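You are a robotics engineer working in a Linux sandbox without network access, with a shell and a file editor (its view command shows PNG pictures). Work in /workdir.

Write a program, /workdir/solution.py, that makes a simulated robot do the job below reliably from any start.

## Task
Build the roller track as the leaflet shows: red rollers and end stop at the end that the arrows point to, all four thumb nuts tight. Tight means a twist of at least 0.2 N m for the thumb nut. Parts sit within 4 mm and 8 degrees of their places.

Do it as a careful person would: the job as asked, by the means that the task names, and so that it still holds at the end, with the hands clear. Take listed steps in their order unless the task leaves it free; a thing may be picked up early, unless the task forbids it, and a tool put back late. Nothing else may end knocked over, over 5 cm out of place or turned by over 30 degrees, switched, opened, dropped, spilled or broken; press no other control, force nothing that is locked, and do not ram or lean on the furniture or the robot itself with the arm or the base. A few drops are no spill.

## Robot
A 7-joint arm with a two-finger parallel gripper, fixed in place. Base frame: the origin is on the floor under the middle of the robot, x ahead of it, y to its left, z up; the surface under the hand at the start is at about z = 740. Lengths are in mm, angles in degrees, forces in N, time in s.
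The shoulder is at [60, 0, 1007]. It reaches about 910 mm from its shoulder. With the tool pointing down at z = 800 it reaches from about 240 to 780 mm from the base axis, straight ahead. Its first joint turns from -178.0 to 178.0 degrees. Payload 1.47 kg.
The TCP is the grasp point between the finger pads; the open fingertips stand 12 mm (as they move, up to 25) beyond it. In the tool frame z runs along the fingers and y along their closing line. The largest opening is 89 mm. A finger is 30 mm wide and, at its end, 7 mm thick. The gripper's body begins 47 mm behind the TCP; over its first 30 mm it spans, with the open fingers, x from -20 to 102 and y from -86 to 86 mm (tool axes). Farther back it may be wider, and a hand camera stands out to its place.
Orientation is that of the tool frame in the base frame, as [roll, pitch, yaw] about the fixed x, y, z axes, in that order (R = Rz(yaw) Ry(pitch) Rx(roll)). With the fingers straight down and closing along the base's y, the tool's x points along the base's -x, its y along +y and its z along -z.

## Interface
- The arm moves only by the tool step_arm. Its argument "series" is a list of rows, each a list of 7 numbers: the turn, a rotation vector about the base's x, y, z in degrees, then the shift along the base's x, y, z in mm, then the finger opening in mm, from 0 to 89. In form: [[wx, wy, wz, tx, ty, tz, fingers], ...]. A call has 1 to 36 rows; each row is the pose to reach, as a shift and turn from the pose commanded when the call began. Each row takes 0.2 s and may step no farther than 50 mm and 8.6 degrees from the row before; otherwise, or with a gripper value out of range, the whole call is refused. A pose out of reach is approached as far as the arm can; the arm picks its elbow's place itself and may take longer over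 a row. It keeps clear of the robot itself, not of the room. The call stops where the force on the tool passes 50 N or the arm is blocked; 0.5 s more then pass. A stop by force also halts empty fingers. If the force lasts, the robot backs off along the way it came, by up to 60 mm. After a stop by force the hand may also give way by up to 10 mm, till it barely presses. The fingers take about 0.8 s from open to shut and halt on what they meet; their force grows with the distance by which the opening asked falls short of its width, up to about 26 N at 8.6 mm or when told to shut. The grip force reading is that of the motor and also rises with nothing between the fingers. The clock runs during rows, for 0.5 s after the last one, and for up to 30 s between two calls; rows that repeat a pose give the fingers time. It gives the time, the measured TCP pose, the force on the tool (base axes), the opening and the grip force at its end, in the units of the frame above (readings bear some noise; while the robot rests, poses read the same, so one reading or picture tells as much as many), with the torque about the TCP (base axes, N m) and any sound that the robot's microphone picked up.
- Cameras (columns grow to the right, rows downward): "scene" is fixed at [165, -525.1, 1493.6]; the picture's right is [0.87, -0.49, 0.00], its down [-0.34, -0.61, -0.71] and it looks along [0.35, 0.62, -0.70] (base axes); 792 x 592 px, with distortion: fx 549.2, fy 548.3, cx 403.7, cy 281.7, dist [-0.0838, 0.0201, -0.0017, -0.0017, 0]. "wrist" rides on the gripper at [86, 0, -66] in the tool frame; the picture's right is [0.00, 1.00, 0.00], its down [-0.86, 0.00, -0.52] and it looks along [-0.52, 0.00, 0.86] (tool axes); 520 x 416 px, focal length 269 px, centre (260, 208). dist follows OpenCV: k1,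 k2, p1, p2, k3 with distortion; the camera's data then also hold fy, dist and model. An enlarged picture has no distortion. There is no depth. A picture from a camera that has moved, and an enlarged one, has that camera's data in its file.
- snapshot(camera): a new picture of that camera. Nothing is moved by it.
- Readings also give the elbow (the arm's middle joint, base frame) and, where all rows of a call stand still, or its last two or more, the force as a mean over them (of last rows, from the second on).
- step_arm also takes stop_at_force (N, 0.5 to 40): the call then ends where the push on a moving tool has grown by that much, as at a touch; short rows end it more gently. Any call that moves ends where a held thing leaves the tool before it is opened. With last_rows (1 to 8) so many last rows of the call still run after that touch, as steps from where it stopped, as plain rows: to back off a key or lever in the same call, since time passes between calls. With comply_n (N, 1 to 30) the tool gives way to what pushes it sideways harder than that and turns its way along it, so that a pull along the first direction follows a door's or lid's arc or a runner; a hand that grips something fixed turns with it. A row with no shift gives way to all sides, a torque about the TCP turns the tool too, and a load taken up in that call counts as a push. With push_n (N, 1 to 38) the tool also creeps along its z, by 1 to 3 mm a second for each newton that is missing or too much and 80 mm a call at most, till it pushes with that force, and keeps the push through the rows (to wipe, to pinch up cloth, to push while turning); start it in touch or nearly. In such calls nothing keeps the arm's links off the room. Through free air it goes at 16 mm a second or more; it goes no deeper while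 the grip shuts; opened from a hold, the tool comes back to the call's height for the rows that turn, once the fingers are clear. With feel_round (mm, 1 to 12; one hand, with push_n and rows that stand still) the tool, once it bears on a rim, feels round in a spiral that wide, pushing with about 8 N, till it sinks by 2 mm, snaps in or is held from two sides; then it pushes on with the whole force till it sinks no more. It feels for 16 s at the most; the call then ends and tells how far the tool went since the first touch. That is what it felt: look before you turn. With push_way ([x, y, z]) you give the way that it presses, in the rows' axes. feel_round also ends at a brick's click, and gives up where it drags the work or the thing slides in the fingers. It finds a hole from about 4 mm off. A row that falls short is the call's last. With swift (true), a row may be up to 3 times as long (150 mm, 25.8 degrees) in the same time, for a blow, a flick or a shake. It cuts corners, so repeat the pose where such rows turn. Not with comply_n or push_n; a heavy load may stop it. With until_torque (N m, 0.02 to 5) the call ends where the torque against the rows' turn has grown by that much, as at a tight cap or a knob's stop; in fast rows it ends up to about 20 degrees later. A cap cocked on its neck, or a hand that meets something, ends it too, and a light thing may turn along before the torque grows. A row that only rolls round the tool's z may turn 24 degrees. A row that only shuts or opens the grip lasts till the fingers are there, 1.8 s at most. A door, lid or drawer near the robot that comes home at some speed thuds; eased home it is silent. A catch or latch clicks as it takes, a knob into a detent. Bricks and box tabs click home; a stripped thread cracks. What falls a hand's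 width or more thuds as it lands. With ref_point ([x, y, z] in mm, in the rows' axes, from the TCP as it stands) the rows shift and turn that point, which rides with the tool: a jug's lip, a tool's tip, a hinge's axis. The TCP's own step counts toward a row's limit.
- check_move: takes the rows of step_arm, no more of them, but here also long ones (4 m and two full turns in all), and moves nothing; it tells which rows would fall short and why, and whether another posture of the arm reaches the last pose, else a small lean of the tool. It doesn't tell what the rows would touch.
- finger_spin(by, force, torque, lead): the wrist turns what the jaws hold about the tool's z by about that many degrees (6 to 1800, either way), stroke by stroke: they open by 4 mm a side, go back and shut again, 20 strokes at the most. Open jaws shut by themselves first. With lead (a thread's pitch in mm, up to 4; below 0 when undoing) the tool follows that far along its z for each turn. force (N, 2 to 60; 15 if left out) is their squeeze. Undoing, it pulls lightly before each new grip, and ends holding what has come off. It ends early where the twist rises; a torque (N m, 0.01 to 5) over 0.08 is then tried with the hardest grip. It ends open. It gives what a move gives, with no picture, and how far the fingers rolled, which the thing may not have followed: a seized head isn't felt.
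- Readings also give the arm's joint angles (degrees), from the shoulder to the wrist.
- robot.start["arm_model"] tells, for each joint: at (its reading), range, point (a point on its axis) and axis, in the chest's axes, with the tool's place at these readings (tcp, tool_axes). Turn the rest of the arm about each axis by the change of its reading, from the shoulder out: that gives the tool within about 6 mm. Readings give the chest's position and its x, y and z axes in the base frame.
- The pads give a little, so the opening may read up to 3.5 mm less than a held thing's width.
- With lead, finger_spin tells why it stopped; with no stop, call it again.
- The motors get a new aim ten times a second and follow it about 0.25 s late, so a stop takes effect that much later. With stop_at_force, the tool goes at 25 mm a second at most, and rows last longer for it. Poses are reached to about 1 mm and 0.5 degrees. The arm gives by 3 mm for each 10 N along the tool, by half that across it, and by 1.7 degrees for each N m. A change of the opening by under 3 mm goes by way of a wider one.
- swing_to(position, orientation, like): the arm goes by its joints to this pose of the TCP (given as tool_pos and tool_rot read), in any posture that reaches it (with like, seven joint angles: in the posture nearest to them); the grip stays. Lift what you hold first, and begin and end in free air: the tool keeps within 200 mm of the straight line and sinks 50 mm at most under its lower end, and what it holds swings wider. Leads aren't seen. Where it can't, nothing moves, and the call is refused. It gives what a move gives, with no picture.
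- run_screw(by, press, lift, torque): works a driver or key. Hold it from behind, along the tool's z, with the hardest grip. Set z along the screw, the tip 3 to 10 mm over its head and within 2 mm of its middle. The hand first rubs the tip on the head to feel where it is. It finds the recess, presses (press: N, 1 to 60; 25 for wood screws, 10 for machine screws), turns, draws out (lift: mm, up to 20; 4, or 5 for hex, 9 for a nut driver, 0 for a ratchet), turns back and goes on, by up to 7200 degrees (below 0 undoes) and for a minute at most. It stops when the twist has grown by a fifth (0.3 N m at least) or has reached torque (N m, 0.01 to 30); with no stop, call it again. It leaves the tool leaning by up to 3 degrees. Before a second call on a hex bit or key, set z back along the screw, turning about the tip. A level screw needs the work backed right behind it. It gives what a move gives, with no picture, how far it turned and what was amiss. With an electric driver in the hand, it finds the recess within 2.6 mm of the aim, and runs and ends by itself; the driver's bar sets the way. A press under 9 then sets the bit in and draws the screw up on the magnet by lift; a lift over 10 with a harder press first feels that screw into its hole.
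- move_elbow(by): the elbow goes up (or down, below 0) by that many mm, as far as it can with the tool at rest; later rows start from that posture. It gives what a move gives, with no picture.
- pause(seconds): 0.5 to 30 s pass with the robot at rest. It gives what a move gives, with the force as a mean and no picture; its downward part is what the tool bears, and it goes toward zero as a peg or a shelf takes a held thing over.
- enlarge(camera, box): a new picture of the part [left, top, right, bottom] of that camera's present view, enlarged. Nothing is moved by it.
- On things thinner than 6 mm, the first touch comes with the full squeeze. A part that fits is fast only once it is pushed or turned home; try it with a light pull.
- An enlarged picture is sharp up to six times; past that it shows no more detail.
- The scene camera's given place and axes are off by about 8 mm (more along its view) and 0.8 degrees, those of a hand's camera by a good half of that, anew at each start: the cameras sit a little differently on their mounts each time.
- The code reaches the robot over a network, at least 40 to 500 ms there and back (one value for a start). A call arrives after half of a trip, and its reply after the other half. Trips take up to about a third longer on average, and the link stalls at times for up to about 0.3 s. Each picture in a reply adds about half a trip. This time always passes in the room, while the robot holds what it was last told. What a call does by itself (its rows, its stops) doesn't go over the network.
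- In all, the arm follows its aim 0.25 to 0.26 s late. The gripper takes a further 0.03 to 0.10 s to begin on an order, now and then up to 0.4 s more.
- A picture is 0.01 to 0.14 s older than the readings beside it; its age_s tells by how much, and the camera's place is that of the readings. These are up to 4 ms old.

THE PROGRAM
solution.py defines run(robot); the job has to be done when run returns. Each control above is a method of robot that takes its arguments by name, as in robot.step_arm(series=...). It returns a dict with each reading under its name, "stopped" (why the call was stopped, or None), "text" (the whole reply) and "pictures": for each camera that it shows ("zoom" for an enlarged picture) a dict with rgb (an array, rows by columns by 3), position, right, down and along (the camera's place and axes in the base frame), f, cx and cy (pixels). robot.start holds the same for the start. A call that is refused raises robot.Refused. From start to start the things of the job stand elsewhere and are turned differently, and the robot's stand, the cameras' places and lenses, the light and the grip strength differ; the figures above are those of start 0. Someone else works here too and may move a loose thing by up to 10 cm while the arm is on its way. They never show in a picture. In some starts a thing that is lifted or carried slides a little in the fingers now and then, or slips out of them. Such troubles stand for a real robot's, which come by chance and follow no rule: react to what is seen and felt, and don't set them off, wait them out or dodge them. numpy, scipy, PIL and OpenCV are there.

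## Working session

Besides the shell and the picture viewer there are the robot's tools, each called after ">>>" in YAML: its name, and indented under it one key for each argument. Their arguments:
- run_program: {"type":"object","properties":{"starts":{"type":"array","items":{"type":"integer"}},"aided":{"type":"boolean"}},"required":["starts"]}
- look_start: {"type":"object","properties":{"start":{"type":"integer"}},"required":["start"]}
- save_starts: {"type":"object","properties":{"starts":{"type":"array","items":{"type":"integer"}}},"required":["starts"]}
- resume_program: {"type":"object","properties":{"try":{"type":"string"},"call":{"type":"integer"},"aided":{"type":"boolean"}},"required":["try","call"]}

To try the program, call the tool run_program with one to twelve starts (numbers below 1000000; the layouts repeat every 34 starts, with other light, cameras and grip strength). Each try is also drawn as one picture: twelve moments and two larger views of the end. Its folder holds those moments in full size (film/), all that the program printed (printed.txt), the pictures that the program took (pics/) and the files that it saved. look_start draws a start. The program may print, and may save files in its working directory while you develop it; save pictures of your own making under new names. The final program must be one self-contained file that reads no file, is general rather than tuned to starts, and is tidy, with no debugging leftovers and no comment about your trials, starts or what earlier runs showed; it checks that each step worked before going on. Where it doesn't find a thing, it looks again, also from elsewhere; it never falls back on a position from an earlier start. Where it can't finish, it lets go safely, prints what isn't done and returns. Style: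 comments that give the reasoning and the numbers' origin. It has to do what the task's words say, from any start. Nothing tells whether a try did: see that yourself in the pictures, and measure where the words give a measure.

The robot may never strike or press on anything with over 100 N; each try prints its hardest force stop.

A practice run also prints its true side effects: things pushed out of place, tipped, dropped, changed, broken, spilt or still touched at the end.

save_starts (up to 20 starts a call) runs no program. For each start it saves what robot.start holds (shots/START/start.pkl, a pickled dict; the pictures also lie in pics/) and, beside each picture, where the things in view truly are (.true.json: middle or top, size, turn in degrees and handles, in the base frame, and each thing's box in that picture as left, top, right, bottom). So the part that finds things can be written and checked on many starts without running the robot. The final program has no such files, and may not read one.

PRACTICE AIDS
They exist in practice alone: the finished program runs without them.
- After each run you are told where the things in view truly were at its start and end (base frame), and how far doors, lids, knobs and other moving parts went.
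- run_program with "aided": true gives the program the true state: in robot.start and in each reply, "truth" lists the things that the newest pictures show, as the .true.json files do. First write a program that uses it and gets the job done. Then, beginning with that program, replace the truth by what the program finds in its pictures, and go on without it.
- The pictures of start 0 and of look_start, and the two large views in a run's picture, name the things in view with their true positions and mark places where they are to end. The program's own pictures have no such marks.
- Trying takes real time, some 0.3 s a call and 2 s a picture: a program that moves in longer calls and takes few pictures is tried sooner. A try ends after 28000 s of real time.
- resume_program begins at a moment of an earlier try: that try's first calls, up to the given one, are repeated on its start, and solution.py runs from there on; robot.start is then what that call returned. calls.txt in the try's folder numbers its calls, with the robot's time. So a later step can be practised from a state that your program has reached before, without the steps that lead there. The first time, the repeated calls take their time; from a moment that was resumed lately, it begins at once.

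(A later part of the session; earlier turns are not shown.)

```bash
cd /workdir; cat src/p7_job.py
```

```text
# For each part: the width between the pads, how high over its origin the fingertips go, and how far
# over its seat it first meets its stud, peg or notch.
WIDTH = {RAIL: 18, BAR: 18, PLAIN: 22, BRAKE: 22, NUT: 26, STOP: 24, BRIDGE: 28, SENSOR: 24}
TIP = {RAIL: 9, BAR: 4.5, PLAIN: -4.5, BRAKE: -4.5, NUT: 4, STOP: 3.5, BRIDGE: 36, SENSOR: 14}
ENTRY = {RAIL: 55, BAR: 25, PLAIN: 12, BRAKE: 12, NUT: 9, STOP: 11, BRIDGE: 11, SENSOR: 10}
STROKE, THREAD_PITCH = 140, 1.25
PLAY = 0.6  # of a stud in its hole, to each side
STEPS = ((RAIL,), ROLLERS, (BAR,), (NUT,), (BRIDGE,), (SENSOR,), (STOP,))


def grasps(shape):
    """Tool poses in the part's frame with their costs: upright and in the middle is best."""
    offsets = (0, -12, 12, -25, 25) if shape in (RAIL, BAR) else (0,) if shape in ROUND else (0, -10, 10)
    yaws = range(0, 360, 15) if shape in ROUND else (0, 180)
    rolls = (0, *range(-40, 0, 5), *range(5, 41, 5)) if shape in ROLLERS else (0,)
    pitches = (0,) if shape is NUT else (0, -4, 4, -8, 8, -14, 14, -20, 20)
    for offset, yaw, roll, pitch in itertools.product(offsets, yaws, rolls, pitches):
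        tip = TIP[shape] + 12 * abs(np.sin(np.radians(pitch))) * (shape not in ROLLERS) + abs(roll) / 30
        lean = flat(offset, 0, 0, yaw) @ frame(turn=(roll, 0, 0)) @ frame((0, 0, tip), (0, pitch, 0))
        yield abs(offset) / 4 + abs(roll) / 3 + abs(pitch), lean @ DOWN @ frame((0, 0, -fingertip(WIDTH[shape])))


def in_hand(shape, pose):
    """A part's pose in the tool's frame, with the turn that a round part doesn't show taken out."""
    axes = pose[:3, :3].copy()
    if shape in ROLLERS:
        axes[:, 1] = np.cross((0, 0, -1), axes[:, 0])
        axes[:, 2] = np.cross(axes[:, 0], axes[:, 1])
    elif shape in ROUND:
        axes[:, 1] = np.cross(axes[:, 2], (1, 0, 0))
        axes[:, 0] = np.cross(axes[:, 1], axes[:, 2])
    pose = pose.copy()
    pose[1, 3] = 0
    pose[:3, :3] = axes / np.linalg.norm(axes, axis=0)
    return pose


class Job(Righting):
    def seatings(self, held, seat, but=None):
        """The seat, turned in each way that the part fits it and the hand can bring it; roomiest first."""
        ways = []
        for yaw in range(0, 360, 15) if held.shape in ROUND else (0, 180):
            turned = seat @ flat(0, 0, 0, yaw)
            tool = self.base @ turned @ inv(held.pose)
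            if all(self.arm.kinematics.posture(raised(tool, up), 34) is not None for up in (0, ENTRY[held.shape] + 6)):
                room = self.room(tool, WIDTH[held.shape] + 5, but=but, enough=3)
                # A nut starts with the wrist wound back, so that one stroke takes it onto the thread.
                wanted = -STROKE if held.shape is NUT else self.arm.twist(self.arm.aim)
                if room > 0.5:
                    ways.append((abs(self.arm.twist(tool) - wanted) / 200 - room, turned))
        return [turned for _, turned in sorted(ways, key=lambda way: way[0])]

    def plan_grasp(self, part, seat):
        """The cheapest grasp that is in reach and clear of the neighbours, here and at the seat."""
        shape, best = part.shape, None
        turn = lambda grasp: abs(self.arm.twist(part.pose @ grasp) - self.arm.twist(self.arm.aim)) / 200
        for cost, grasp in sorted(((cost + turn(grasp), grasp) for cost, grasp in grasps(shape)), key=lambda g: g[0]):
            if best and cost >= best[0]:
                break
            tool = part.pose @ grasp
            if self.spurned(tool) or any(self.arm.kinematics.posture(raised(tool, up), 36) is None for up in (0, 30)):
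                continue
            # The gap left between the fingers and the part counts as room, too.
            room, opening = max((min(spare / 2, self.room(tool, WIDTH[shape] + spare, but=part, enough=6) + 0.5), WIDTH[shape] + spare)
                                for spare in (12, 8, 5))
            cost += 4 * (4 - min(room, 4))
            if room > 1 and (not best or cost < best[0]) and self.seatings(Part(shape, in_hand(shape, inv(grasp))), seat, part):
                best = cost, grasp, opening
        log("grasp", *((best[0], best[2], best[1][:3, 3], turn_of(best[1] @ DOWN)) if best else ("none",)))  #dbg
        return best and best[1:]

    def check(self, part, slack):
        """Measures a loose part anew from where the hand is."""
        views, others = self.look(), self.things(part)
        pose = self.settle(views, part.shape, part.pose, others, slack)
        edges, colour, seen = judge(views, part.shape, pose, others)
        log("check", part.shape.name, edges, colour, seen, "moved", (inv(part.pose) @ pose)[:3, 3], turn_of(inv(part.pose) @ pose), "err", error(part.shape, pose))  #dbg
        keep(views, [(part.shape, pose)])  #dbg
        if not convincing(part.shape, edges, colour) or gap(pose, part.pose)[0] > 7:
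            self.loose.remove(part)
            raise Trouble(f"the {part.shape.name} is not where it was")
        part.pose = pose

    def grip(self, part, grasp, opening, width, back):
        """Comes in along the tool, with a last look from so many mm short, and shuts the fingers."""
        arm = self.arm
        arm.opening = opening
        self.failed.append(part.pose @ grasp)
        if not arm.move(part.pose @ grasp @ frame((0, 0, -back)), 20, stop_at_force=6):
            raise Trouble(f"stopped over the {part.shape.name}")
        self.check(part, 0.3)
        self.loose.remove(part)
        if not arm.move(part.pose @ grasp, 5, stop_at_force=6):
            raise Trouble("the fingers met something")
        arm.fingers(0)
        self.held, self.width, self.origin = Part(part.shape, inv(arm.pose) @ part.pose), width, arm.aim
        if not self.holding():
            self.held = None
            raise Trouble(f"missed the {part.shape.name}")
        self.failed.pop()

    def holding(self):
        # The pads give, so the opening reads up to 3.5 mm under the width.
        return -4.5 < self.arm.width - self.width < 2

    def lift(self):
        if not self.arm.move(raised(self.arm.aim, 16), 8):
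            raise Trouble("stopped on the way up")

    def pick(self, part, seat):
        """Takes hold of an upright part so that it can be seated; tells whether there is such a grasp."""
        shape, plan = part.shape, self.plan_grasp(part, seat)
        if plan:
            self.travel(part.pose @ plan[0])
            self.check(part, 1.0)
            plan = self.plan_grasp(part, seat)
        if plan:
            self.grip(part, *plan, WIDTH[shape], shape.high[2] - TIP[shape] + 6)
            self.held.pose = in_hand(shape, self.held.pose)
        return bool(plan)

    def lay_out(self, part, least):
        """Sets an awkward part down in the open, nearer to upright; tells whether there is a way to."""
        shape, homeless = part.shape, collections.Counter()
        for spin, pinch, opening in self.plan_pinch(part, least):
            # Many pinches differ by a hair; two of a kind show whether there is a spot for that kind.
            kind = shape, pinch.width, abs(pinch.roll)
            if homeless[kind] < 2:
                goal = self.open_spot(part, pinch)
                if goal is not None:
                    break
                homeless[kind] += 1
            if homeless.total() > 20:
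                return False
        else:
            return False
        self.tried[kind] += 1
        part.pose = part.pose @ spin
        self.travel(part.pose @ pinch.grasp @ frame((0, 0, -30)))
        self.grip(part, pinch.grasp, opening, pinch.width, 30)
        self.lift()
        self.travel(goal)
        self.set_down(goal)
        self.find_again(shape, (goal @ inv(pinch.grasp))[:3, 3])
        return True

    def drag(self, part):
        """Draws a hemmed-in part clear with the shut fingertips; tells whether they can get on its top."""
        arm, plan = self.arm, self.plan_drag(part)
        if not plan:
            return False
        tool, shift = plan
        self.travel(tool)
        self.loose.remove(part)
        arm.opening = 0
        if arm.move(raised(tool, 6), 15, stop_at_force=5) and not arm.move(raised(tool, -5), 1, stop_at_force=3):
            arm.rows([np.r_[0, 0, 0, shift] * share for share in np.linspace(-0.5, 1, 16).clip(0)], push_n=8)
        log("drag", shift, arm.reading["force"])  #dbg
        self.stand_clear()
        self.find_again(part.shape, part.pose[:3, 3] + shift)
        return True

    def find_again(self, shape, spot):
        pose = self.examine(shape, spot)
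        if pose is None:
            raise Trouble(f"the {shape.name} is not where it was left")
        self.loose.append(Part(shape, pose))

    def set_down(self, tool):
        """Lowers the held part till it bears, lets go, and draws back."""
        arm = self.arm
        if arm.move(raised(tool, 8), 15, stop_at_force=4):
            arm.move(raised(tool, -6), 1, stop_at_force=3)
        log("set down", arm.pose[2, 3] - tool[2, 3], arm.width)  #dbg
        self.held = None
        # Where one finger is under the part, the hand rises by as much as opening lowers that finger.
        # It then draws back level, so that the upper pad rolls the part on over its edge.
        slant = abs(arm.aim[2, 1])
        arm.opening = arm.width + 3.5
        arm.rows([(0, 0, 0, 0, 0, 1.5 * slant)])
        if slant > 0.5:
            back = arm.aim[:3, 2] * (-1, -1, 0)
            arm.move(frame(12 * back / np.linalg.norm(back)) @ arm.aim, 2)
        arm.move(arm.aim @ frame((0, 0, -30)), 6)
        self.stand_clear()

    def stand_clear(self):
        arm = self.arm
        arm.move(raised(arm.aim, max(0, TABLE + 110 - self.lowest(arm.aim))), 15)
        arm.fingers(89)

    def measure(self, slack):
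        """Measures the held part and the track in one picture, so that the camera's errors cancel."""
        views, held = self.look(), self.held
        tool, shape = views[0].tool, held.shape
        pose = tool @ held.pose
        if not self.holding():
            raise Trouble(f"the {shape.name} has slipped out")
        # One picture can't tell a small part's shift along the line of sight. It can only have slid
        # downward, while a long one may also have swung about the pads.
        long = shape not in ROUND
        freedom = (1.5, 0.5, 1, 0.3 * (shape not in ROLLERS), 2, 0.7) if long else (0.4, 0.5, 0.3, 0, 0, 0)
        starts = [pose] + [search(views, shape, pose, (x * long, 0, z, 0, pitch * long, 0), step=1)
                           for x, z, pitch in ((4, 3, 2), (12, 10, 8))[:1 + slack]]
        fits = [refine(views, shape, start, freedom, reaches=(1.5, 1, 0.7, 0.5)) for start in starts]
        scores = [edge_score(views, shape, fit) - 0.05 * (i > 0) for i, fit in enumerate(fits)]
        pose = fits[int(np.argmax(scores))]
        base = self.fit_track(views, [(shape, pose)])
        track = edge_score(views, self.track(), base, [(shape, pose)])
        log("measure", judge(views, shape, pose), "slid", (inv(tool @ held.pose) @ pose)[:3, 3], turn_of(inv(tool @ held.pose) @ pose), "base", track, (inv(self.base) @ base)[:3, 3], turn_of(inv(self.base) @ base)[2], "err", error(shape, pose))  #dbg
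        keep(views, [(shape, pose)] + [(s, base @ p) for s, p in self.track()])  #dbg
        if track < 0.4:
            raise Trouble("the track is not where it was")
        held.pose = inv(tool) @ pose
        return base

    def offer(self, seat, aside):
        """Brings the held part just over its seat; returns the tool's pose for it seated."""
        arm, held = self.arm, self.held
        seat = next(iter(self.seatings(held, seat)), None)
        if seat is None:
            raise Trouble(f"the {held.shape.name} can't be seated as it is held")
        self.travel(self.base @ seat @ inv(held.pose))
        for slack in (1, 0, 0, 0):
            base = self.measure(slack)
            self.base = flat(*base[:2, 3], self.base[2, 3], yaw_of(base))
            seated = base @ seat @ frame((aside, 0, 0)) @ inv(held.pose)
            hover = raised(seated, ENTRY[held.shape] + 4)
            distance, angle = gap(arm.aim, hover)
            if not arm.move(hover, 10, stop_at_force=5):
                raise Trouble("met something over the seat")
            if distance < 1.5 and angle < 0.6:
                break
        return seat, seated

    def lower(self, seated, entry):
        """Lowers the part till it bears; tells how far over its seat it stopped."""
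        depths = np.r_[2:11:2, np.arange(15, entry, 5), np.arange(max(12, entry), entry + 9, 2)]
        self.arm.rows([(0, 0, 0, 0, 0, -depth) for depth in depths], stop_at_force=5)
        short = self.arm.pose[2, 3] - seated[2, 3]
        log("lower", short, self.arm.reading["force"], self.arm.reading["moment"], (inv(seated) @ self.arm.pose)[:3, 3])  #dbg
        return short

    def sweep(self):
        """The range of the wrist's roll, about its present one, in which the hand clears everything."""
        arm, ends = self.arm, []
        now = arm.twist(arm.aim)
        for way in (-1, 1):
            end = now
            while way * end < STROKE - 5 and self.room(arm.aim @ flat(0, 0, 0, end + 10 * way - now), 34, enough=5) >= 5:
                end += 10 * way
            ends.append(end)
        return ends

    def start_thread(self):
        """Turns the nut onto its stud under a light push, and tries it with a light pull."""
        arm = self.arm
        axis = flat(*(arm.aim @ self.held.pose)[:3, 3])
        by = np.clip(self.sweep()[1] - arm.twist(arm.aim), 0, 170)
        arm.move(raised(arm.aim, -0.8))
        arm.move(axis @ flat(0, 0, -THREAD_PITCH * by / 360, -by) @ inv(axis) @ arm.aim, until_torque=0.2)
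        level = arm.pose[2, 3]
        caught = not arm.move(raised(arm.aim, 8), 0.7, stop_at_force=4)
        log("thread", by, caught, arm.pose[2, 3] - level)  #dbg
        return caught

    def tighten(self, seat):
        arm = self.arm
        stud = (self.base @ seat)[:2, 3]
        first, last = self.sweep()
        level = arm.aim[2, 3]
        bottom = self.base[2, 3] + BAR_TOP + TIP[NUT] + fingertip(WIDTH[NUT])

        def regrip(centred):
            if not centred:
                arm.fingers(34)
                arm.move(flat(*stud, max(level, bottom), yaw_of(arm.aim)) @ DOWN)
            arm.regrip(first - arm.twist(arm.aim), arm.aim[2, 3] - max(level, bottom), 34)
            if abs(arm.width - WIDTH[NUT]) > 3:
                raise Trouble("the nut is gone")

        turned = 0
        while turned < 3300:
            regrip(turned > 0)
            free = arm.roll(last - first, until_torque=0.15)
            turned += arm.twist(arm.aim) - first
            level -= THREAD_PITCH * (arm.twist(arm.aim) - first) / 360
            if not free:
                break
        log("run down", turned, first, last, level - bottom)  #dbg
        for wanted in (0.27, 0.27, 0.24, 0.24, 0.22, 0.22):
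            regrip(False)
            arm.roll(min(90, last - first - 40), 5)
            log("held twist", arm.reading["moment"])  #dbg
            arm.regrip(0, 0, 34)
            felt = not arm.roll(45, 1.5, until_torque=float(np.clip(wanted - arm.reading["moment"][2], 0.1, 0.5)))
            log("twist", wanted, felt, arm.reading["moment"], arm.reading["grasp_force"])  #dbg
            if felt:
                return
        raise Trouble("the nut is not tight")

    def insert(self, seat):
        """Seats the held part, or starts it on its thread; returns the seat as the part is turned in it."""
        arm, shape = self.arm, self.held.shape
        # Two pegs leave a window of about 1 mm along the part, so later goes aim a little to each side.
        for aside in (0, 0, 0.8, -0.8, 0, 0):
            turned, seated = self.offer(seat, aside)
            short = self.lower(seated, ENTRY[shape])
            if shape is SENSOR and short > 2.5 and self.holding():
                arm.feel_in()
                short = arm.pose[2, 3] - seated[2, 3]
                log("felt", short, (inv(seated) @ arm.pose)[:3, 3])  #dbg
            home = self.holding() and (self.start_thread() if shape is NUT else short < 2.5)
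            if not self.holding():
                raise Trouble(f"the {shape.name} has slipped out")
            if home:
                return turned
            if shape is not NUT:
                arm.move(raised(arm.aim, ENTRY[shape] + 5 - short), 8)
        raise Trouble(f"the {shape.name} does not go in")

    def studs_in_reach(self, shift, stretch):
        studs = apply(self.base, grid((-STUD_X, STUD_X), (-STUD_Y, STUD_Y), [BAR_TOP + 45])) + shift
        return all(self.arm.kinematics.posture(frame(stud) @ DOWN, stretch) is not None for stud in studs)

    def haul(self):
        """Draws the base nearer by the held rail, till each stud is under the upright hand."""
        arm = self.arm
        toward = arm.kinematics.shoulder[:2] - self.base[:2, 3]
        bearing = np.degrees(np.arctan2(toward[1], toward[0]))
        options = []
        # Nothing may end more than 50 mm from its place.
        for by, off in itertools.product(range(4, 41, 4), (0, -20, 20, -40, 40)):
            way = flat(0, 0, 0, bearing + off)[:3, 0]
            room = min(clearance(BASE, frame(by * way) @ self.base, part.shape, part.pose, 8) for part in self.loose)
            options.append((by - 3 * room + 100 * (not self.studs_in_reach(by * way, 42)) + abs(off) / 20, by, way))
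        _, by, way = min(options, key=lambda option: option[0])
        aim, start, gone = arm.aim, arm.pose[:3, 3], 0
        # The base slides at about 20 N, under which the arm gives by 12 mm; so the way gone is measured.
        # The play in the holes and the hand's tilt take up 2 mm of it.
        for _ in range(14):
            if gone > by - 1 or not arm.move(frame(min(by - gone, 6) * way) @ arm.aim, 2, stop_at_force=30):
                break
            gone = max(0, (arm.pose[:3, 3] - start) @ way - 2)
        arm.move(frame(gone * way) @ aim, 3)
        log("haul", by, way, gone, arm.pose[:3, 3] - start, arm.reading["force"])  #dbg
        self.base = frame(gone * way) @ self.base

    def put(self, seat, threaded):
        """Mounts the held part, lets go, and sees that it sits."""
        arm, shape = self.arm, self.held.shape
        if not threaded:
            self.lift()
            seat = self.insert(seat)
        # The bars' play on the studs would spread their pegs by up to 2.5 mm, more than the bridge and
        # the stop take. Pressed against the studs the same way, the two bars lie parallel.
        side = -np.sign(self.base[:2, 1] @ self.base[:2, 3])
        if shape is BAR:
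            arm.move(frame(3.5 * side * self.base[:3, 1]) @ arm.aim, 3, stop_at_force=15)
            log("shove", arm.reading["force"])  #dbg
        hauled = shape is RAIL and not self.studs_in_reach(0, 37)
        if hauled:
            self.haul()
        self.held = None
        if shape is NUT and not DEV.get("quick"):  #dbg
            self.tighten(seat)  #dbg
        elif shape is NUT:  #dbg
            seat = raised(seat, 6)  #dbg
        #fin if shape is NUT:
        #fin     self.tighten(seat)
        arm.fingers(WIDTH[shape] + (8 if shape in ROUND else 5))
        arm.move(raised(arm.aim, 45), 15)
        views, mine = self.look(), [(shape, self.base @ seat)]
        base = search(views, self.track(), self.base, (4, 4, 0, 0, 0, 1.5), mine) if hauled else self.base
        base = refine(views, self.track(), base, (2, 2, 0.5, 0, 0, 0.8), mine, reaches=(3, 2, 1.5, 1, 0.7))
        log("base crept", (inv(self.base) @ base)[:3, 3], yaw_of(inv(self.base) @ base), edge_score(views, self.track(), base, mine), error(BASE, base))  #dbg
        self.base = flat(*base[:2, 3], self.base[2, 3], yaw_of(base))
        part = self.sits(views, shape, seat)
        keep(views, [(shape, base @ seat)] + self.placed(base))  #dbg
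        if not part:
            raise Trouble(f"the {shape.name} does not sit right")
        if shape is BAR:
            log("bar", part.pose[:3, 3], yaw_of(part.pose), side)  #dbg
            part.pose = frame((0, side * PLAY, 0)) @ seat
        self.mounted.append(part)

    def seats(self, shape):
        """The free seats for a kind of part, in the base's frame, in the order to fill them."""
        # The far side goes first, while nothing hides it; but the base is hauled by the near rail.
        sides = sorted((-STUD_Y, STUD_Y), key=lambda y: np.linalg.norm(apply(self.base, (0, y, 0))[:2]),
                       reverse=self.studs_in_reach(0, 37))
        if shape in (RAIL, BAR):
            seats = [flat(0, y, PLATE_TOP if shape is RAIL else RAIL_TOP) for y in sides]
        elif shape in ROLLERS:
            seats = [flat((i - 3.5) * NOTCH_PITCH, 0, AXLE_HEIGHT, 90) for i in (range(6) if shape is PLAIN else (7, 6))]
        elif shape is NUT:
            seats = [flat(x, y, BAR_TOP) for y in sides for x in (-STUD_X, STUD_X)]
        elif shape is SENSOR:
            seats = [flat(*apply(part.pose, (0, 0, 40))) for part in self.mounted if part.shape is BRIDGE]
        else:
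            way = 1 if shape is STOP else -1
            a, b = (apply(bar.pose, (way * np.sign(bar.pose[0, 0]) * PEG_X, 0, 0))[:2] for bar in self.mounted if bar.shape is BAR)
            seats = [flat(*(a + b) / 2, BAR_TOP, np.degrees(np.arctan2(*(a - b)[::-1])))]
        return [seat for seat in seats if all(gap(seat, part.seat)[0] > 8 for part in self.mounted)]

    def due(self):
        """The kinds of part that the leaflet's first unfinished step still needs."""
        for step in STEPS:
            shapes = [shape for shape in step if sum(part.shape is shape for part in self.mounted) < COUNTS[shape]]
            if shapes:
                return shapes
        return []

    def mount(self, shapes):
        """Mounts one part of these kinds, or brings one nearer to it."""
        def awkward(part):
            return tilt_of(part.pose) > 3 or np.abs(apply(inv(self.base), part.pose[:3, 3])[:2] / BASE.high[:2]).max() < 1.1

        # What has fallen may lie in the way of the rest, so it goes first; then the nearest.
        parts = sorted((part for part in self.loose if part.shape in shapes),
                       key=lambda part: (not awkward(part), np.linalg.norm(part.pose[:2, 3])))
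        if not parts:
            raise Trouble(f"no {shapes[0].name} is to be found")
        for part in parts:
            shape, place = part.shape, inv(self.base) @ part.pose
            log("=====", len(self.mounted), part.shape.name, DEV["n"], "tilt", tilt_of(part.pose), place[:3, 3]); save_state(self)  #dbg
            seats = self.seats(shape)
            under = [seat for seat in seats if np.linalg.norm((place - seat)[:2, 3]) < 3 and tilt_of(place) < 5]
            if under and shape not in (NUT, BAR) and abs(place[2, 3] - under[0][2, 3]) < 2 and (
                    shape is SENSOR or abs(place[:3, 0] @ under[0][:3, 0]) > 0.998):
                # It has fallen into its seat.
                self.loose.remove(part)
                self.mounted.append(Part(shape, place, under[0]))
                return
            if tilt_of(part.pose) < (3 if shape in ROUND else 25) and self.pick(part, (under + seats)[0]):
                return self.put((under + seats)[0], shape is NUT and bool(under) and self.start_thread())
            if awkward(part) and self.lay_out(part, 1.5):
                return
        if any(self.lay_out(part, 1.5) for part in parts):
            return
        # As a last resort, the part is dragged clear, or the fingers may brush a neighbour; they stop
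        # at a few newtons. The two take turns.
        resorts = [self.drag, lambda part: self.lay_out(part, -1.5)]
        self.tried["resorts"] += 1
        if not any(resort(part) for resort in resorts[::1 if self.tried["resorts"] % 3 else -1] for part in parts):
            raise Trouble(f"the {shapes[0].name} can't be taken as it lies")

    def let_go(self):
        """Puts a held part back where it came from, or failing that straight down, and stands clear."""
        arm = self.arm
        if self.held and self.holding():
            goal = raised(arm.aim, TABLE - self.lowest(arm.aim))
            with contextlib.suppress(Trouble):
                self.travel(self.origin)
                goal = self.origin
            self.set_down(goal)
        else:
            # Opening wide could sweep neighbours aside, so the hand backs out first.
            self.held = None
            if not arm.opening:
                arm.fingers(min(89, arm.width + 4))
            if self.lowest(arm.aim) < TABLE + 70:
                arm.move(arm.aim @ frame((0, 0, -25)), 8)
            self.stand_clear()

    def recover(self):
        near = self.origin[:3, 3] if self.held and self.holding() else self.arm.pose[:3, 3]
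        self.let_go()
        self.survey(near, self.due())
        self.inspect()

    def build(self):
        """Works through the leaflet; after any trouble it looks at everything anew."""
        goes, troubled = collections.Counter(), False
        while True:
            goes[len(self.mounted)] += 1
            try:
                if troubled:
                    self.recover()
                troubled = False
                if self.due():
                    self.mount(self.due())
                if not self.due():
                    self.inspect()
                    if not self.due():
                        return
            except (Trouble, self.robot.Refused) as trouble:
                log("TROUBLE", trouble, DEV["n"]); save_state(self)  #dbg
                goes[len(self.mounted)] += 1
                troubled, reason = True, str(trouble)
            if goes[len(self.mounted)] > 12:
                raise Trouble(reason if troubled else "a part does not come upright")


def run(robot):
    job = Job(robot)
    try:
        job.first_look()
        job.build()
        print("The roller track is built.")
    except (Trouble, robot.Refused) as trouble:
        with contextlib.suppress(Trouble, robot.Refused):
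            job.let_go()
        left = {shape.name: count - sum(part.shape is shape for part in job.mounted) for shape, count in COUNTS.items()}
        print(f"Not finished: {trouble}. Not mounted:", ", ".join(f"{count} {name}" for name, count in left.items() if count))
```

```bash
cd /workdir; cat src/p4_arm.py src/p5_bench.py; cat dev/sol_roll.py dev/sol_slip.py dev/hooks.py dev/mk.py
```

```text
class Trouble(Exception):
    """A step went wrong in a way that a fresh look and another go may mend."""


class Arm:
    def __init__(self, robot):
        self.robot, self.reading = robot, robot.start
        self.kinematics = Kinematics(robot.start)
        self.opening = 89
        # Rows count from the commanded pose. The arm lands about 0.5 mm beside it, anew with each
        # move, so goals are measured from the aim: making up for the last miss would add a second.
        self.aim = self.pose

    @property
    def pose(self):
        pose = frame(self.reading["tool_pos"])
        pose[:3, :3] = Rotation.from_euler("xyz", self.reading["tool_rot"], degrees=True).as_matrix()
        return pose

    @property
    def width(self):
        return self.reading["grip_width"]

    def rows(self, rows, openings=None, **options):
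        """Runs rows of (turn, shift); tells whether they ran to their end."""
        openings = openings or [self.opening] * len(rows)
        self.reading = self.robot.step_arm(series=np.c_[rows, openings].astype(float).tolist(), **options)
        self.opening = openings[-1]
        goal = frame(turn=rows[-1][:3]) @ self.aim
        goal[:3, 3] = self.aim[:3, 3] + rows[-1][3:]
        return self.arrived(goal)

    def arrived(self, goal):
        done = not self.reading["stopped"] and "out of reach" not in self.reading["text"]
        self.aim = goal if done else self.pose
        return done

    def move(self, goal, step=40.0, **options):
        """A straight move, in rows of at most this many mm."""
        turn, shift = turn_of(goal @ inv(self.aim)), goal[:3, 3] - self.aim[:3, 3]
        count = int(np.clip(np.ceil(max(np.linalg.norm(shift) / step, np.linalg.norm(turn) / 8)), 1, 36))
        return self.rows([np.r_[turn, shift] * (i + 1) / count for i in range(count)], **options)

    def roll(self, by, step=23.5, **options):
        """Turns the tool about its own axis, clockwise as seen from above."""
        count = int(np.ceil(abs(by) / step))
        return self.rows([np.r_[self.aim[:3, 2] * by * (i + 1) / count, 0, 0, 0] for i in range(count)], **options)

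    def feel_in(self):
        """Feels round for a hole and pushes down into it."""
        self.rows([np.zeros(6)] * 4, push_n=12, feel_round=3, push_way=[0, 0, -1])

    def regrip(self, by, sink, opening):
        """Opens, rolls the tool back and shuts again, all in one call."""
        count = int(np.ceil(abs(by) / 23.5))
        shares = [0, *np.arange(1, count + 1) / max(count, 1), 1]
        return self.rows([np.r_[self.aim[:3, 2] * by, 0, 0, -sink] * share for share in shares], [opening] * (count + 1) + [0])

    def twist(self, pose):
        """How far the wrist is rolled, clockwise, from the middle of its range."""
        x, y = pose[:2, 3] - self.kinematics.shoulder[:2]
        return (np.degrees(np.arctan2(y, x)) - yaw_of(pose) + 180) % 360 - 180

    def swing(self, start, joints, goal):
        """Goes from one posture to another with the joints turning evenly."""
        angles = Rotation.from_matrix(goal[:3, :3]).as_euler("xyz", degrees=True)
        try:
            self.reading = self.robot.swing_to(position=goal[:3, 3].tolist(), orientation=angles.tolist(), like=joints.tolist())
        except self.robot.Refused:
            # The robot plans no swing to some leaning poses; the same way can be gone in straight bits.
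            return all(self.move(pose) for pose in self.kinematics.way(start, joints, 15)[1:-1] + [goal])
        return self.arrived(goal)

    def fingers(self, opening):
        if opening != self.opening:
            self.opening = opening
            self.rows([np.zeros(6)])

    def within_reach(self, pose, most=200):
        """The pose, drawn toward the shoulder as far as the arm needs, and its joint angles."""
        for pull in range(0, most + 1, 10):
            joints = self.kinematics.posture(self.drawn_in(pose, pull))
            if joints is not None:
                return self.drawn_in(pose, pull), joints
        return None, None

    def drawn_in(self, pose, by):
        way = self.kinematics.shoulder[:2] - pose[:2, 3]
        return flat(*way * by / np.linalg.norm(way), 0) @ pose
TABLE = 740.0
COUNTS = {RAIL: 2, BAR: 2, BRAKE: 2, PLAIN: 6, STOP: 1, BRIDGE: 1, SENSOR: 1, NUT: 4}
# A part can't leave its seat once one of these is mounted.
HELD_BY = {RAIL: {PLAIN, BRAKE}, PLAIN: {BAR}, BRAKE: {BAR}, BAR: {NUT}, NUT: {NUT}}
RACK_HEIGHT = 19.0
VANTAGES = ((520, 0), (640, 0), (480, 70))  # x and yaw of a row of pictures from above
STAND = 260.0  # the robot's own stand lies within this of its axis
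CELL = 5
CELLS = grid(np.arange(250, 850, CELL), np.arange(-600, 700, CELL), [TABLE]).reshape(120, 260, 3)


def convincing(shape, edges, colour):
    """Round, shiny rollers show few of their edges but all of their colour."""
    return edges > 0.24 and colour > 0.8 if shape in ROLLERS else edges > 0.48 and colour > 0.4


def evened(shape, pose):
    """The same pose of a turned part, spun about its axis so that its x is level and its z highest."""
    axes = pose[:3, :3].copy()
    if shape in ROLLERS:
        axes[:, 1] = np.cross((0, 0, 1), axes[:, 0])
        axes[:, 2] = np.cross(axes[:, 0], axes[:, 1])
    elif shape in ROUND and np.abs(axes[:2, 2]).max() > 1e-3:
        axes[:, 0] = np.cross((0, 0, 1), axes[:, 2])
        axes[:, 1] = np.cross(axes[:, 2], axes[:, 0])
    pose = pose.copy()
    pose[:3, :3] = axes / np.linalg.norm(axes, axis=0)
    return pose


class Part:
    def __init__(self, shape, pose, seat=None):
        self.shape, self.pose, self.seat = shape, pose, seat


class Bench:
    """What is known of the table: the track so far, the loose parts, and what stands around them."""

    def __init__(self, robot):
        self.robot, self.arm, self.eyes = robot, Arm(robot), Eyes()
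        self.base = None
        self.fixtures, self.loose = [], []
        self.mounted = []  # poses in the base's frame
        self.held = None  # pose in the tool's frame
        self.bare = np.zeros(CELLS.shape[:2], bool)  # cells in which the table top has been seen
        self.failed = []  # tool poses at which the fingers got no hold
        self.tried = collections.Counter()  # how often each kind of pinch has been used

    def track(self):
        return [(BASE, np.eye(4))] + [(part.shape, part.pose) for part in self.mounted]

    def placed(self, base):
        return [(shape, base @ place) for shape, place in self.track()]

    def things(self, but=None):
        track = [] if self.base is None else self.placed(self.base)
        return track + [(part.shape, part.pose) for part in self.loose if part is not but]

    def missing(self, shape):
        return COUNTS[shape] - sum(part.shape is shape for part in self.loose + self.mounted)

    def room(self, tool, opening, held=None, but=None, enough=15.0, table=True):
        """Least distance of the hand, and of what it holds, from the table and all on it."""
        bodies = [(hand(opening), tool)] + ([(held.shape, tool @ held.pose)] if held else [])
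        least = min([enough] + [apply(pose, shape.hull)[:, 2].min() - TABLE for shape, pose in bodies if table])
        for body, thing in itertools.product(bodies, self.things(but) + self.fixtures):
            least = clearance(*body, *thing, least)
        return least

    def spurned(self, tool):
        return any(distance < 8 and angle < 12 for distance, angle in (gap(tool, old) for old in self.failed))

    def look(self, at=None, zoom=2.0):
        """A picture of the hand camera; with a point given, an enlarged one about that point."""
        view = View(self.robot.snapshot(camera="wrist")["pictures"]["wrist"], self.arm.width, self.eyes)
        if at is None:
            return [view]
        half = view.size / zoom / 2
        centre = np.clip(view.project(at), half, view.size - half)
        picture = self.robot.enlarge(camera="wrist", box=np.r_[centre - half, centre + half].tolist())["pictures"]["zoom"]
        return [view, View(picture, self.arm.width, self.eyes)]

    def lowest(self, tool):
        points = apply(tool, hand(self.arm.opening).hull)
        if self.held:
            points = np.vstack([points, apply(tool @ self.held.pose, self.held.shape.hull)])
        return points[:, 2].min()

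    def above(self, tool, level):
        """The pose raised until all that the arm carries is so high over the table, and within reach."""
        return self.arm.within_reach(raised(tool, max(0, TABLE + level - self.lowest(tool))))

    def swing_room(self, a, b):
        return min(self.room(pose, self.arm.opening, self.held) for pose in self.arm.kinematics.way(a, b, 4))

    def travel(self, goal):
        """Brings the hand over the goal by the lowest clear way."""
        arm, here = self.arm, self.arm.aim
        # A swing turns the joints evenly. Where a long part would sweep the leaflet, it goes by way
        # of a pose nearer the robot.
        for level, detour in itertools.product((80, 100, 125, 150, 200, 280), (0, 70, 140)):
            stops = [self.above(here, level), self.above(goal, level)]
            if self.lowest(here) > TABLE + level - 3:
                stops[0] = here, np.array(arm.reading["joint angles"])
            if any(pose is None for pose, _ in stops):
                continue
            if detour:
                middle = arm.kinematics.forward((stops[0][1] + stops[1][1]) / 2)[0]
                stops.insert(1, self.above(arm.drawn_in(middle, detour), level))
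            if stops[1][0] is not None and all(self.swing_room(a[1], b[1]) >= 12 for a, b in zip(stops, stops[1:])):
                break
        else:
            raise Trouble("no clear way")
        log("travel", level, detour, stops[-1][0][:3, 3], yaw_of(stops[-1][0]))  #dbg
        self.rise(stops[0][0])
        for (_, start), (pose, joints) in zip(stops, stops[1:]):
            if not arm.swing(start, joints, pose):
                raise Trouble("stopped on the way")

    def rise(self, goal):
        if gap(goal, self.arm.pose)[0] > 3 and not self.arm.move(goal, 25):
            raise Trouble("stopped on the way up")

    def view_from(self, point, yaw, distance, slant):
        """Takes the camera to look at a point, if the arm can get it there."""
        pose, _ = self.arm.within_reach(aimed(point, yaw, distance, slant), 120)
        if pose is None or self.room(pose, self.arm.opening, enough=30) < 30:
            return False
        self.travel(pose)
        return True

    def overview(self, x, yaw):
        self.arm.fingers(89)
        sides = (330, 0, -330) if self.arm.pose[1, 3] > 0 else (-330, 0, 330)
        views = [self.look()[0] for y in sides if self.view_from((x, y, TABLE), yaw, 490, 0)]
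        if self.eyes.table_colour is None:
            self.eyes.learn_table_colour(views, TABLE)
        for view in views:
            self.bare |= view.sample(view.coloured("table"), view.project(CELLS), cv2.INTER_NEAREST) > 0
        return views

    def over_table(self, points, margin=10):
        """Which points lie over the table top, whose outline is that of the bare cells seen."""
        patches, _ = ndimage.label(ndimage.binary_opening(self.bare, iterations=2))
        top = np.isin(patches, patches[self.bare & (np.linalg.norm(CELLS - self.base[:3, 3], axis=2) < 250)]) & (patches > 0)
        sides = ConvexHull(CELLS[top][:, :2]).equations
        inside = np.ones(len(points), bool)
        for *normal, offset in sides:
            inside &= points[:, :2] @ normal + offset < margin
        return inside

    def settle(self, views, shape, pose, others=(), slack=1.0):
        """Fits a part that lies near this pose, at this height and the same way up."""
        long = shape.high[0] > 100
        turn = 0 if shape in ROUND else 2.5 if long else 6
        spans = np.array([(40 if shape is RAIL else 15) if long else 9, 7 + 6 * (shape.high[1] > 50), 0, 0, 0, turn])
        level = flat(*pose[:3, 3], yaw_of(pose))
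        group = [(shape, inv(level) @ pose)]
        level = search(views, group, level, spans * slack, others, step=2)
        return refine(views, group, level, (5, 5, 0.5, 0, 0, turn), others) @ group[0][1]

    def find_track(self, views):
        """Finds the base in pictures from above; what is known already stands unless they tell otherwise."""
        known = [] if self.base is None else [self.base]
        fits = []
        for pose in known + blobs(views, BASE, flat(0, 0, TABLE), (560, 0), 500, 3):
            if known and gap(pose, self.base)[1] > 90:
                pose = pose @ flat(0, 0, 0, 180)
            pose = search(views, self.track(), pose, (15, 13, 0, 0, 0, 3), step=2)
            pose = refine(views, self.track(), pose, (5, 5, 0.5, 0, 0, 2.5))
            # The base fits with a score of 0.4 to 0.6, anything else with under 0.2.
            score = edge_score(views, self.track(), pose)
            if np.linalg.norm(pose[:2, 3]) > STAND and score > 0.28:
                fits.append((score, pose))
        log("track", [(round(score, 2), pose[:2, 3].round().tolist()) for score, pose in fits])  #dbg
        if fits:
            pose = max(fits, key=lambda fit: fit[0])[1]
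            if not known or gap(pose, self.base)[0] > 3 or gap(pose, self.base)[1] > 1:
                self.base = pose
        return bool(fits)

    def first_look(self):
        """Finds the leaflet and the base, sets the camera right by the base, and finds the parts."""
        views = []
        for vantage in VANTAGES:
            views += self.overview(*vantage)
            for pose in blobs(views, LEAFLET, flat(0, 0, TABLE), (700, 0), 420, 1):
                pose = self.settle(views, LEAFLET, pose)
                self.fixtures = [(LEAFLET, pose), (SPOOLS, pose)]
            if self.find_track(views) and self.fixtures:
                break
        if self.base is None:
            raise Trouble("the base is not to be seen")
        middle, close = self.base[:3, 3] + (0, 0, 20), []
        for yaw, distance, slant in ((-90, 330, 5), (-110, 220, 35), (0, 260, -5), (110, 220, 35), (90, 330, 5)):
            if self.view_from(middle, yaw, distance, slant):
                close += self.look(middle)
        if len(close) < 4:
            raise Trouble("the base can't be looked at from near by")
        for _ in range(2):
            self.base = along_arrows(close, self.eyes.calibrate(close, self.base))
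        self.eyes.calibrated = True
        log("base", self.base[:3, 3], yaw_of(self.base), judge(close, BASE, self.base), len(close), self.eyes.mount_error[:3, 3], turn_of(self.eyes.mount_error))  #dbg
        self.take_stock(views)

    def take_stock(self, views):
        """Finds the parts as they are laid out; where two claim one spot, the better fit has it."""
        found, track = [], self.things()
        for shape, count in COUNTS.items():
            for pose in blobs(views, shape, flat(0, 0, TABLE + RACK_HEIGHT * (shape in ROLLERS)), self.base[:2, 3], 620, count + 5):
< truncated lines 300-356 >
...OWS, self.base)], self.over_table)
        if len(lump) < 20:
            log("examine", shape.name, spot, "nothing")  #dbg
            return None
        pose = evened(shape, fit_anyhow(views, shape, lump, others, TABLE))
        edges, colour, _ = judge(views, shape, pose, others)
        log("examine", shape.name, spot, len(views), len(lump), edges, colour, pose[:3, 3], tilt_of(pose), error(shape, pose))  #dbg
        keep(views, [(shape, pose)], 4)  #dbg
        if not convincing(shape, edges, colour):
            return None
        # So small a part shows its tilt only to a few degrees; one that is nearly upright is upright.
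        return flat(*pose[:3, 3]) if shape in ROUND and tilt_of(pose) < 5 else pose

    def seek(self, views, shape, near, tried):
        """Adds the missing parts of a kind to the loose ones; spots already tried are passed over."""
        for _ in range(self.missing(shape) + 3):
            fresh = [spot for spot in self.leads(views, shape, near) if all(np.linalg.norm(spot - old) > 30 for old in tried)]
            log("leads", shape.name, [spot[:2].round().tolist() for spot in fresh[:6]])  #dbg
            if not fresh:
                return
            tried.append(fresh[0])
            pose = self.examine(shape, fresh[0])
            if pose is not None:
                self.loose.append(Part(shape, pose))
            if not self.missing(shape):
                return

    def survey(self, near, wanted):
        """Checks all that is known against new pictures and seeks what is missing, the wanted kinds hardest."""
        tried = {shape: [] for shape in COUNTS}
        for turn, vantage in enumerate(VANTAGES):
            views = self.overview(*vantage)
            if not turn:
                self.find_track(views)
                self.loose = [part for part in self.loose if self.confirm(views, part)]
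            for shape in filter(self.missing, wanted if turn else COUNTS):
                self.seek(views, shape, near, tried[shape])
            if not any(map(self.missing, wanted)):
                return

    def fit_track(self, views, others=()):
        """The base's pose in these pictures; the camera's own place is only known to 0.3 mm."""
        return refine(views, self.track(), self.base, (1, 1, 0.5, 0, 0, 0.4), others, reaches=(2, 1.5, 1, 0.7))

    def inspect(self):
        """Looks the track over from near by; parts that have left their seats count as missing."""
        views = []
        for x, yaw in ((-70, -90), (70, -90), (0, 60)):
            spot = apply(self.base, (x, 0, BAR_TOP))
            if self.view_from(spot, yaw, 270, 10):
                views += self.look(spot, 1.5)[1:]
        if len(views) < 2:
            raise Trouble("the track can't be looked at")
        loose = [(part.shape, part.pose) for part in self.loose]
        base = refine(views, self.track(), self.base, (2, 2, 0.3, 0, 0, 1), loose, reaches=(3, 2, 1.5, 1))
        log("inspect", edge_score(views, self.track(), base, loose), error(BASE, base))  #dbg
        if edge_score(views, self.track(), base, loose) < 0.35:
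            raise Trouble("the track is not where it was")
        self.base = base
        kinds = {part.shape for part in self.mounted}
        for part in [part for part in self.mounted if not kinds & HELD_BY.get(part.shape, set())]:
            self.mounted.remove(part)
            if self.sits(views, part.shape, part.seat):
                self.mounted.append(part)
        keep(views, self.things(), 4)  #dbg

    def sits(self, views, shape, seat):
        """The part as mounted if these pictures show it at its seat, else None."""
        freedom = (2, 2, 1, 0, 0.5, 1 * (shape not in ROUND))
        pose = refine(views, shape, self.base @ seat, freedom, self.things())
        edges, colour, _ = judge(views, shape, pose, self.things())
        log("seated", shape.name, edges, colour, (inv(self.base @ seat) @ pose)[:3, 3], turn_of(inv(self.base @ seat) @ pose), "err", error(shape, pose))  #dbg
        # The task allows 4 mm; a picture is good to about 1.
        return Part(shape, inv(self.base) @ pose, seat) if edges > 0.4 and gap(self.base @ seat, pose)[0] < 3 else None
import sys
sys.path.insert(0, '/workdir/dev')
import core, traceback
from core import *
def truth(job, name, near):
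    job.look()
    ts=[t for t in DEV['truth'] if t['name']==name]
    t=min(ts,key=lambda t:np.linalg.norm(np.array(t['centre'])-near))
    return t
def release(job, tool, level, spare):
    arm=job.arm
    if arm.move(raised(tool, 8), 15, stop_at_force=4):
        arm.move(raised(tool, -6), 1, stop_at_force=3)
    log('set down', arm.pose[2,3]-tool[2,3], arm.width, arm.reading['force'])
    job.held=None
    arm.rows([np.r_[0,0,0,0,0,1.0]],[job.width+spare]); 
    z=arm.aim[:3,2]
    if level: arm.move(frame(-np.r_[z[:2],0]*level/np.linalg.norm(z[:2]))@arm.aim,2)
    log('after', arm.reading['force'])
    arm.move(arm.aim@frame((0,0,-30)),6); job.stand_clear()
def onto_plate(job, grasp, roll, width):
    best=None
    for yaw in (0,180):
        lying=flat(0,0,0,yaw)@frame(turn=(roll,0,0))
        pts=apply(lying,RAIL.hull); lying=frame((0,-(pts[:,1].min()+pts[:,1].max())/2,PLATE_TOP-pts[:,2].min()))@lying
        tool=job.base@lying@grasp
        if tool[0,2]>0: return tool, job.base@lying
def main(job):
    arm=job.arm
    job.first_look()
    part=min((p for p in job.loose if p.shape is RAIL),key=lambda p:np.linalg.norm(p.pose[:2,3]))
    for alpha,beta,level,spare in ((0,51,12,2),(15,50,0,3),(15,45,12,2),(0,45,14,1)):
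        if tilt_of(part.pose)<10:
            for yaw in (0,180):
                grasp=flat(0,0,18,yaw)@DOWN@frame((0,0,-fingertip(18)))
                if arm.kinematics.posture(part.pose@grasp) is not None: break
            job.travel(part.pose@grasp); job.grip(part,grasp,30,18,30); job.lift()
            tool,lying=onto_plate(job,grasp,45,18)
            if arm.kinematics.posture(tool) is None: tool,lying=onto_plate(job,grasp,-45,18)
            job.travel(tool); release(job,tool,0,6)
            pose=job.examine(RAIL,apply(job.base,(0,0,20))); part=Part(RAIL,pose); job.loose.append(part)
        up=np.sign(part.pose[2,1]); a=np.radians(alpha); h=3.5 if alpha else 12
        P=np.array([0,up*(-9+h),30.]); Q=np.array([0,up*9,0.])
        z=np.array([0,-up*np.cos(a),-np.sin(a)]); c=np.array([0,-up*np.sin(a),np.cos(a)])
        width=(P-Q)@c
        for side in (1,-1):
            grasp=np.eye(4); grasp[:3,:3]=np.c_[np.cross(side*c,z),side*c,z]; grasp[:3,3]=P-c*width/2-z*fingertip(width)
            tool,lying=onto_plate(job,grasp,up*(90-alpha-beta),width)
            if arm.kinematics.posture(part.pose@grasp) is not None and arm.kinematics.posture(tool) is not None: break
        log('VARIANT',alpha,beta,level,spare,'width',width,'lean',180-tilt_of(part.pose@grasp),180-tilt_of(tool),'low',apply(tool,hand(int(width)).hull)[:,2].min()-TABLE-10,job.room(tool,int(width),but=part))
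        job.travel(part.pose@grasp@frame((0,0,-30))); job.grip(part,grasp,int(width)+8,width,30); job.lift()
        log('gripped',arm.width); job.look()
        job.travel(tool); job.look(); release(job,tool,level,spare)
        pose=job.examine(RAIL,apply(job.base,(0,0,20))); part=Part(RAIL,pose); job.loose.append(part)
        print(alpha,beta,level,spare,'->',round(tilt_of(pose)),end='; ')
    for shape,n in ((BAR,3),(RAIL,6)):
        p=max((p for p in job.loose if p.shape is shape and p is not part),key=lambda p:p.pose[1,3])
        top=16 if shape is BAR else 30
        tool=p.pose@flat(0,0,top)@DOWN@frame((0,0,-fingertip(0)))
        if arm.kinematics.posture(tool) is None: tool=tool@flat(0,0,0,180)
        job.travel(tool); t0=truth(job,shape.name,p.pose[:3,3]); arm.fingers(0)
        arm.move(raised(tool,5),15); arm.move(raised(tool,-4),1,stop_at_force=n); log('press',arm.reading['force'],arm.pose[2,3]-tool[2,3])
        arm.move(frame(20*p.pose[:3,1]*np.sign(p.pose[1,1]))@arm.aim,3); log('drag',arm.reading['force'])
        job.stand_clear(); t1=truth(job,shape.name,p.pose[:3,3])
        print('drag',shape.name,np.round(np.array(t1['centre'])-t0['centre']),t1['tilt'],end='; ')
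def run(robot):
    DEV['nosave']=False
    try: main(Job(Recorder(robot)))
    except Exception as e:
        log(traceback.format_exc()); print('crashed', traceback.format_exc()[-600:])
import sys
sys.path.insert(0, '/workdir/dev')
import core, traceback, zlib
from core import *
DEV['quick'] = True
_init, _swing = Bench.__init__, Arm.swing
def init(self, robot):
    _init(self, robot); DEV['job'] = self
def swing(self, start, joints, goal):
    job = DEV['job']; plan = DEV['plan']; k = len(job.mounted)
    if not job.held or k not in plan or sys._getframe(2).f_code.co_name != 'offer':
        return _swing(self, start, joints, goal)
    f, tilt = plan.pop(k)
    poses = self.kinematics.way(start, joints, 3.5)
    n = max(1, int(round(f * (len(poses) - 1))))
    if n > 12: self.swing_ok = _swing(self, start, start + (joints - start) * (n - 4) / (len(poses) - 1), poses[n - 4]); poses = poses[n - 4:]; n = 4
    seq = poses[1:n + 1] + (poses[n + 1:] + [poses[-1]] * 3)[:3]
    rows = [np.r_[turn_of(p @ inv(self.aim)), p[:3, 3] - self.aim[:3, 3]] for p in seq]
    log('INJECT', job.held.shape.name, f, poses[n][:3, 3], 'in base', apply(inv(job.base), poses[n][:3, 3]), DEV['n'])
    w = float(job.width + 5)
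    self.reading = self.robot.step_arm(series=np.c_[rows, [0] * (n - 1) + [w] * 4].tolist(), swift=True)
    self.aim = self.pose
    self.rows([np.zeros(6)], [0]); self.aim = self.pose
    return False
Bench.__init__, Arm.swing = init, swing
def run(robot):
    rng = np.random.default_rng(zlib.crc32(np.asarray(robot.start['pictures']['scene']['rgb'])[::50, ::50].tobytes()))
    ks = [rng.choice([0, 1, 10, 11, 10, 11]), rng.integers(2, 10), rng.integers(12, 16), rng.integers(16, 19)]
    DEV['plan'] = {int(k): (rng.uniform(0.25, 1.0), 0) for k in ks}
    rec = Recorder(robot); log('plan', DEV['plan'])
    try:
        core.run(rec)
    except Exception as e:
        log(traceback.format_exc()); print('crashed', traceback.format_exc()[-600:])
# ---- development hooks
import pickle, time, os
np.set_printoptions(precision=2, suppress=True, linewidth=250)
DEV = dict(file=None, truth=[], n=0, pics=0, t=0, kept=0)
def _fmt(a):
    if isinstance(a, (float, np.floating)): return '%.2f' % a
    if isinstance(a, tuple): return '(' + ' '.join(map(_fmt, a)) + ')'
    return str(a)
def log(*a):
    s = ' '.join(map(_fmt, a))
    if DEV['file'] is None: print(s)
    else: DEV['file'].write(s + '\n'); DEV['file'].flush()
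def error(shape, pose):
    name = {'red roller': 'brake roller'}.get(shape.name, shape.name)
    c = apply(pose, (shape.low + shape.high) / 2)
    ts = [t for t in DEV['truth'] if t['name'] == name]
    if not ts: return np.full(4, np.nan)
    t = min(ts, key=lambda t: np.linalg.norm(c - t['centre']))
    return np.r_[c - t['centre'], (yaw_of(pose) - t['yaw'] + 45) % 90 - 45, t['tilt']].round(1)
def draw(v, things, zoom=1.5):
    im = cv2.resize(v.rgb.clip(0, 255).astype('u1'), None, fx=zoom, fy=zoom, interpolation=cv2.INTER_CUBIC)
    for i, (sh, pose) in enumerate(things):
        t = Trace(v, sh, pose, things[:i] + things[i + 1:])
        if len(t.points):
            for q in v.project(apply(pose, t.points)): cv2.circle(im, tuple(np.int32(((q + .5) * zoom - .5) * 8)), 5, (255, 0, 255) if i == 0 else (0, 255, 0), -1, cv2.LINE_AA, 3)
    return im
def keep(views, things, n=1):
    if DEV['file'] is None: return
    if n == 1: im = draw(views[-1], things)
    else:
        ims = [cv2.resize(draw(v, things), (390, 312), interpolation=cv2.INTER_AREA) for v in views[:4]]
        ims += [ims[0] * 0] * (4 - len(ims)); im = np.vstack([np.hstack(ims[:2]), np.hstack(ims[2:])])
    cv2.putText(im, str(DEV['n']), (5, 20), 0, .6, (255, 0, 0), 2)
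    cv2.imwrite('fit/%04d.jpg' % DEV['n'], im[..., ::-1])
PLAINKEYS = ('t','tool_pos','tool_rot','force','mean force','moment','grip_width','grasp_force','joint angles','elbow','chest position','chest axes',"joints allow a turn about the tool's z of")
class Recorder:
    def __init__(s, robot):
        s.r = robot; s.start = robot.start; s.Refused = robot.Refused
        DEV['file'] = open('dev.log', 'w'); DEV['truth'] = robot.start.get('truth', []); os.makedirs('fit', exist_ok=True)
        s.f = open('calls.pkl', 'wb'); pickle.dump(('start', {}, robot.start), s.f)
    def __getattr__(s, name):
        def call(**k):
            if DEV['n'] > DEV.get('cap', 1e9): raise RuntimeError('call cap')
            r = getattr(s.r, name)(**k); DEV['n'] += 1
            pickle.dump((name, k, r), s.f); s.f.flush()
            if r.get('truth'): DEV['truth'] = r['truth']
            if 'tool_pos' in r:
                extra = [l[:28] if l.startswith('stopped in row') and 'as much as was asked' in l else l for l in r['text'].split('\n') if l.split(':')[0] not in PLAINKEYS and not l.startswith('truth')]
                last = np.round(k['series'][-1], 1).tolist() if 'series' in k else ''
                log('   #%d' % DEV['n'], name[:5], last, 't', r['t'], r['tool_pos'], r['tool_rot'], 'F', r['force'], 'g', r['grip_width'], r['grasp_force'], *extra)
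            return r
        return call
SHAPES = [BASE, RAIL, BAR, NUT, PLAIN, BRAKE, SENSOR, STOP, BRIDGE, LEAFLET, SPOOLS, ARROWS, RACK]
class _P(pickle.Pickler):
    def persistent_id(s, o):
        if isinstance(o, Shape): return o.name
        if isinstance(o, Recorder): return 'robot'
        if isinstance(o, type) and globals().get(o.__name__) is o and o.__module__ == __name__: return 'class ' + o.__name__
def save_state(job, extra=None):
    if DEV.get('nosave'): return
    try:
        with open('state_%04d.pkl' % DEV['n'], 'wb') as f: _P(f).dump((job.__dict__, extra))
    except Exception as e: log('no state saved', e)
def load_state(path, robot):
    class U(pickle.Unpickler):
        def persistent_load(s, pid): return robot if pid == 'robot' else globals()[pid[6:]] if pid.startswith('class ') else [x for x in SHAPES if x.name == pid][0]
    d, extra = U(open(path, 'rb')).load(); job = Job.__new__(Job); job.__dict__.update(dict(failed=[], tried=collections.Counter())); job.__dict__.update(d)
    DEV['n'] = int(path[-8:-4])
    return job, extra
def calls(folder):
    out = []
    with open(folder + '/calls.pkl', 'rb') as f:
        while True:
            try: out.append(pickle.load(f))
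            except Exception: return out
# mk.py [cap] : self-contained, logging solution.py
import sys,subprocess
subprocess.check_call(['python3','/workdir/dev/build.py'])
s=open('/workdir/dev/core.py').read()
s+="""
_run = run
DEV['cap'] = %d
def run(robot):
    import traceback
    try:
        _run(Recorder(robot))
    except Exception as e:
        log(traceback.format_exc()); print('crashed', traceback.format_exc()[-600:])
""" % (int(sys.argv[1]) if len(sys.argv)>1 else 900)
open('/workdir/solution.py','w').write(s)
```

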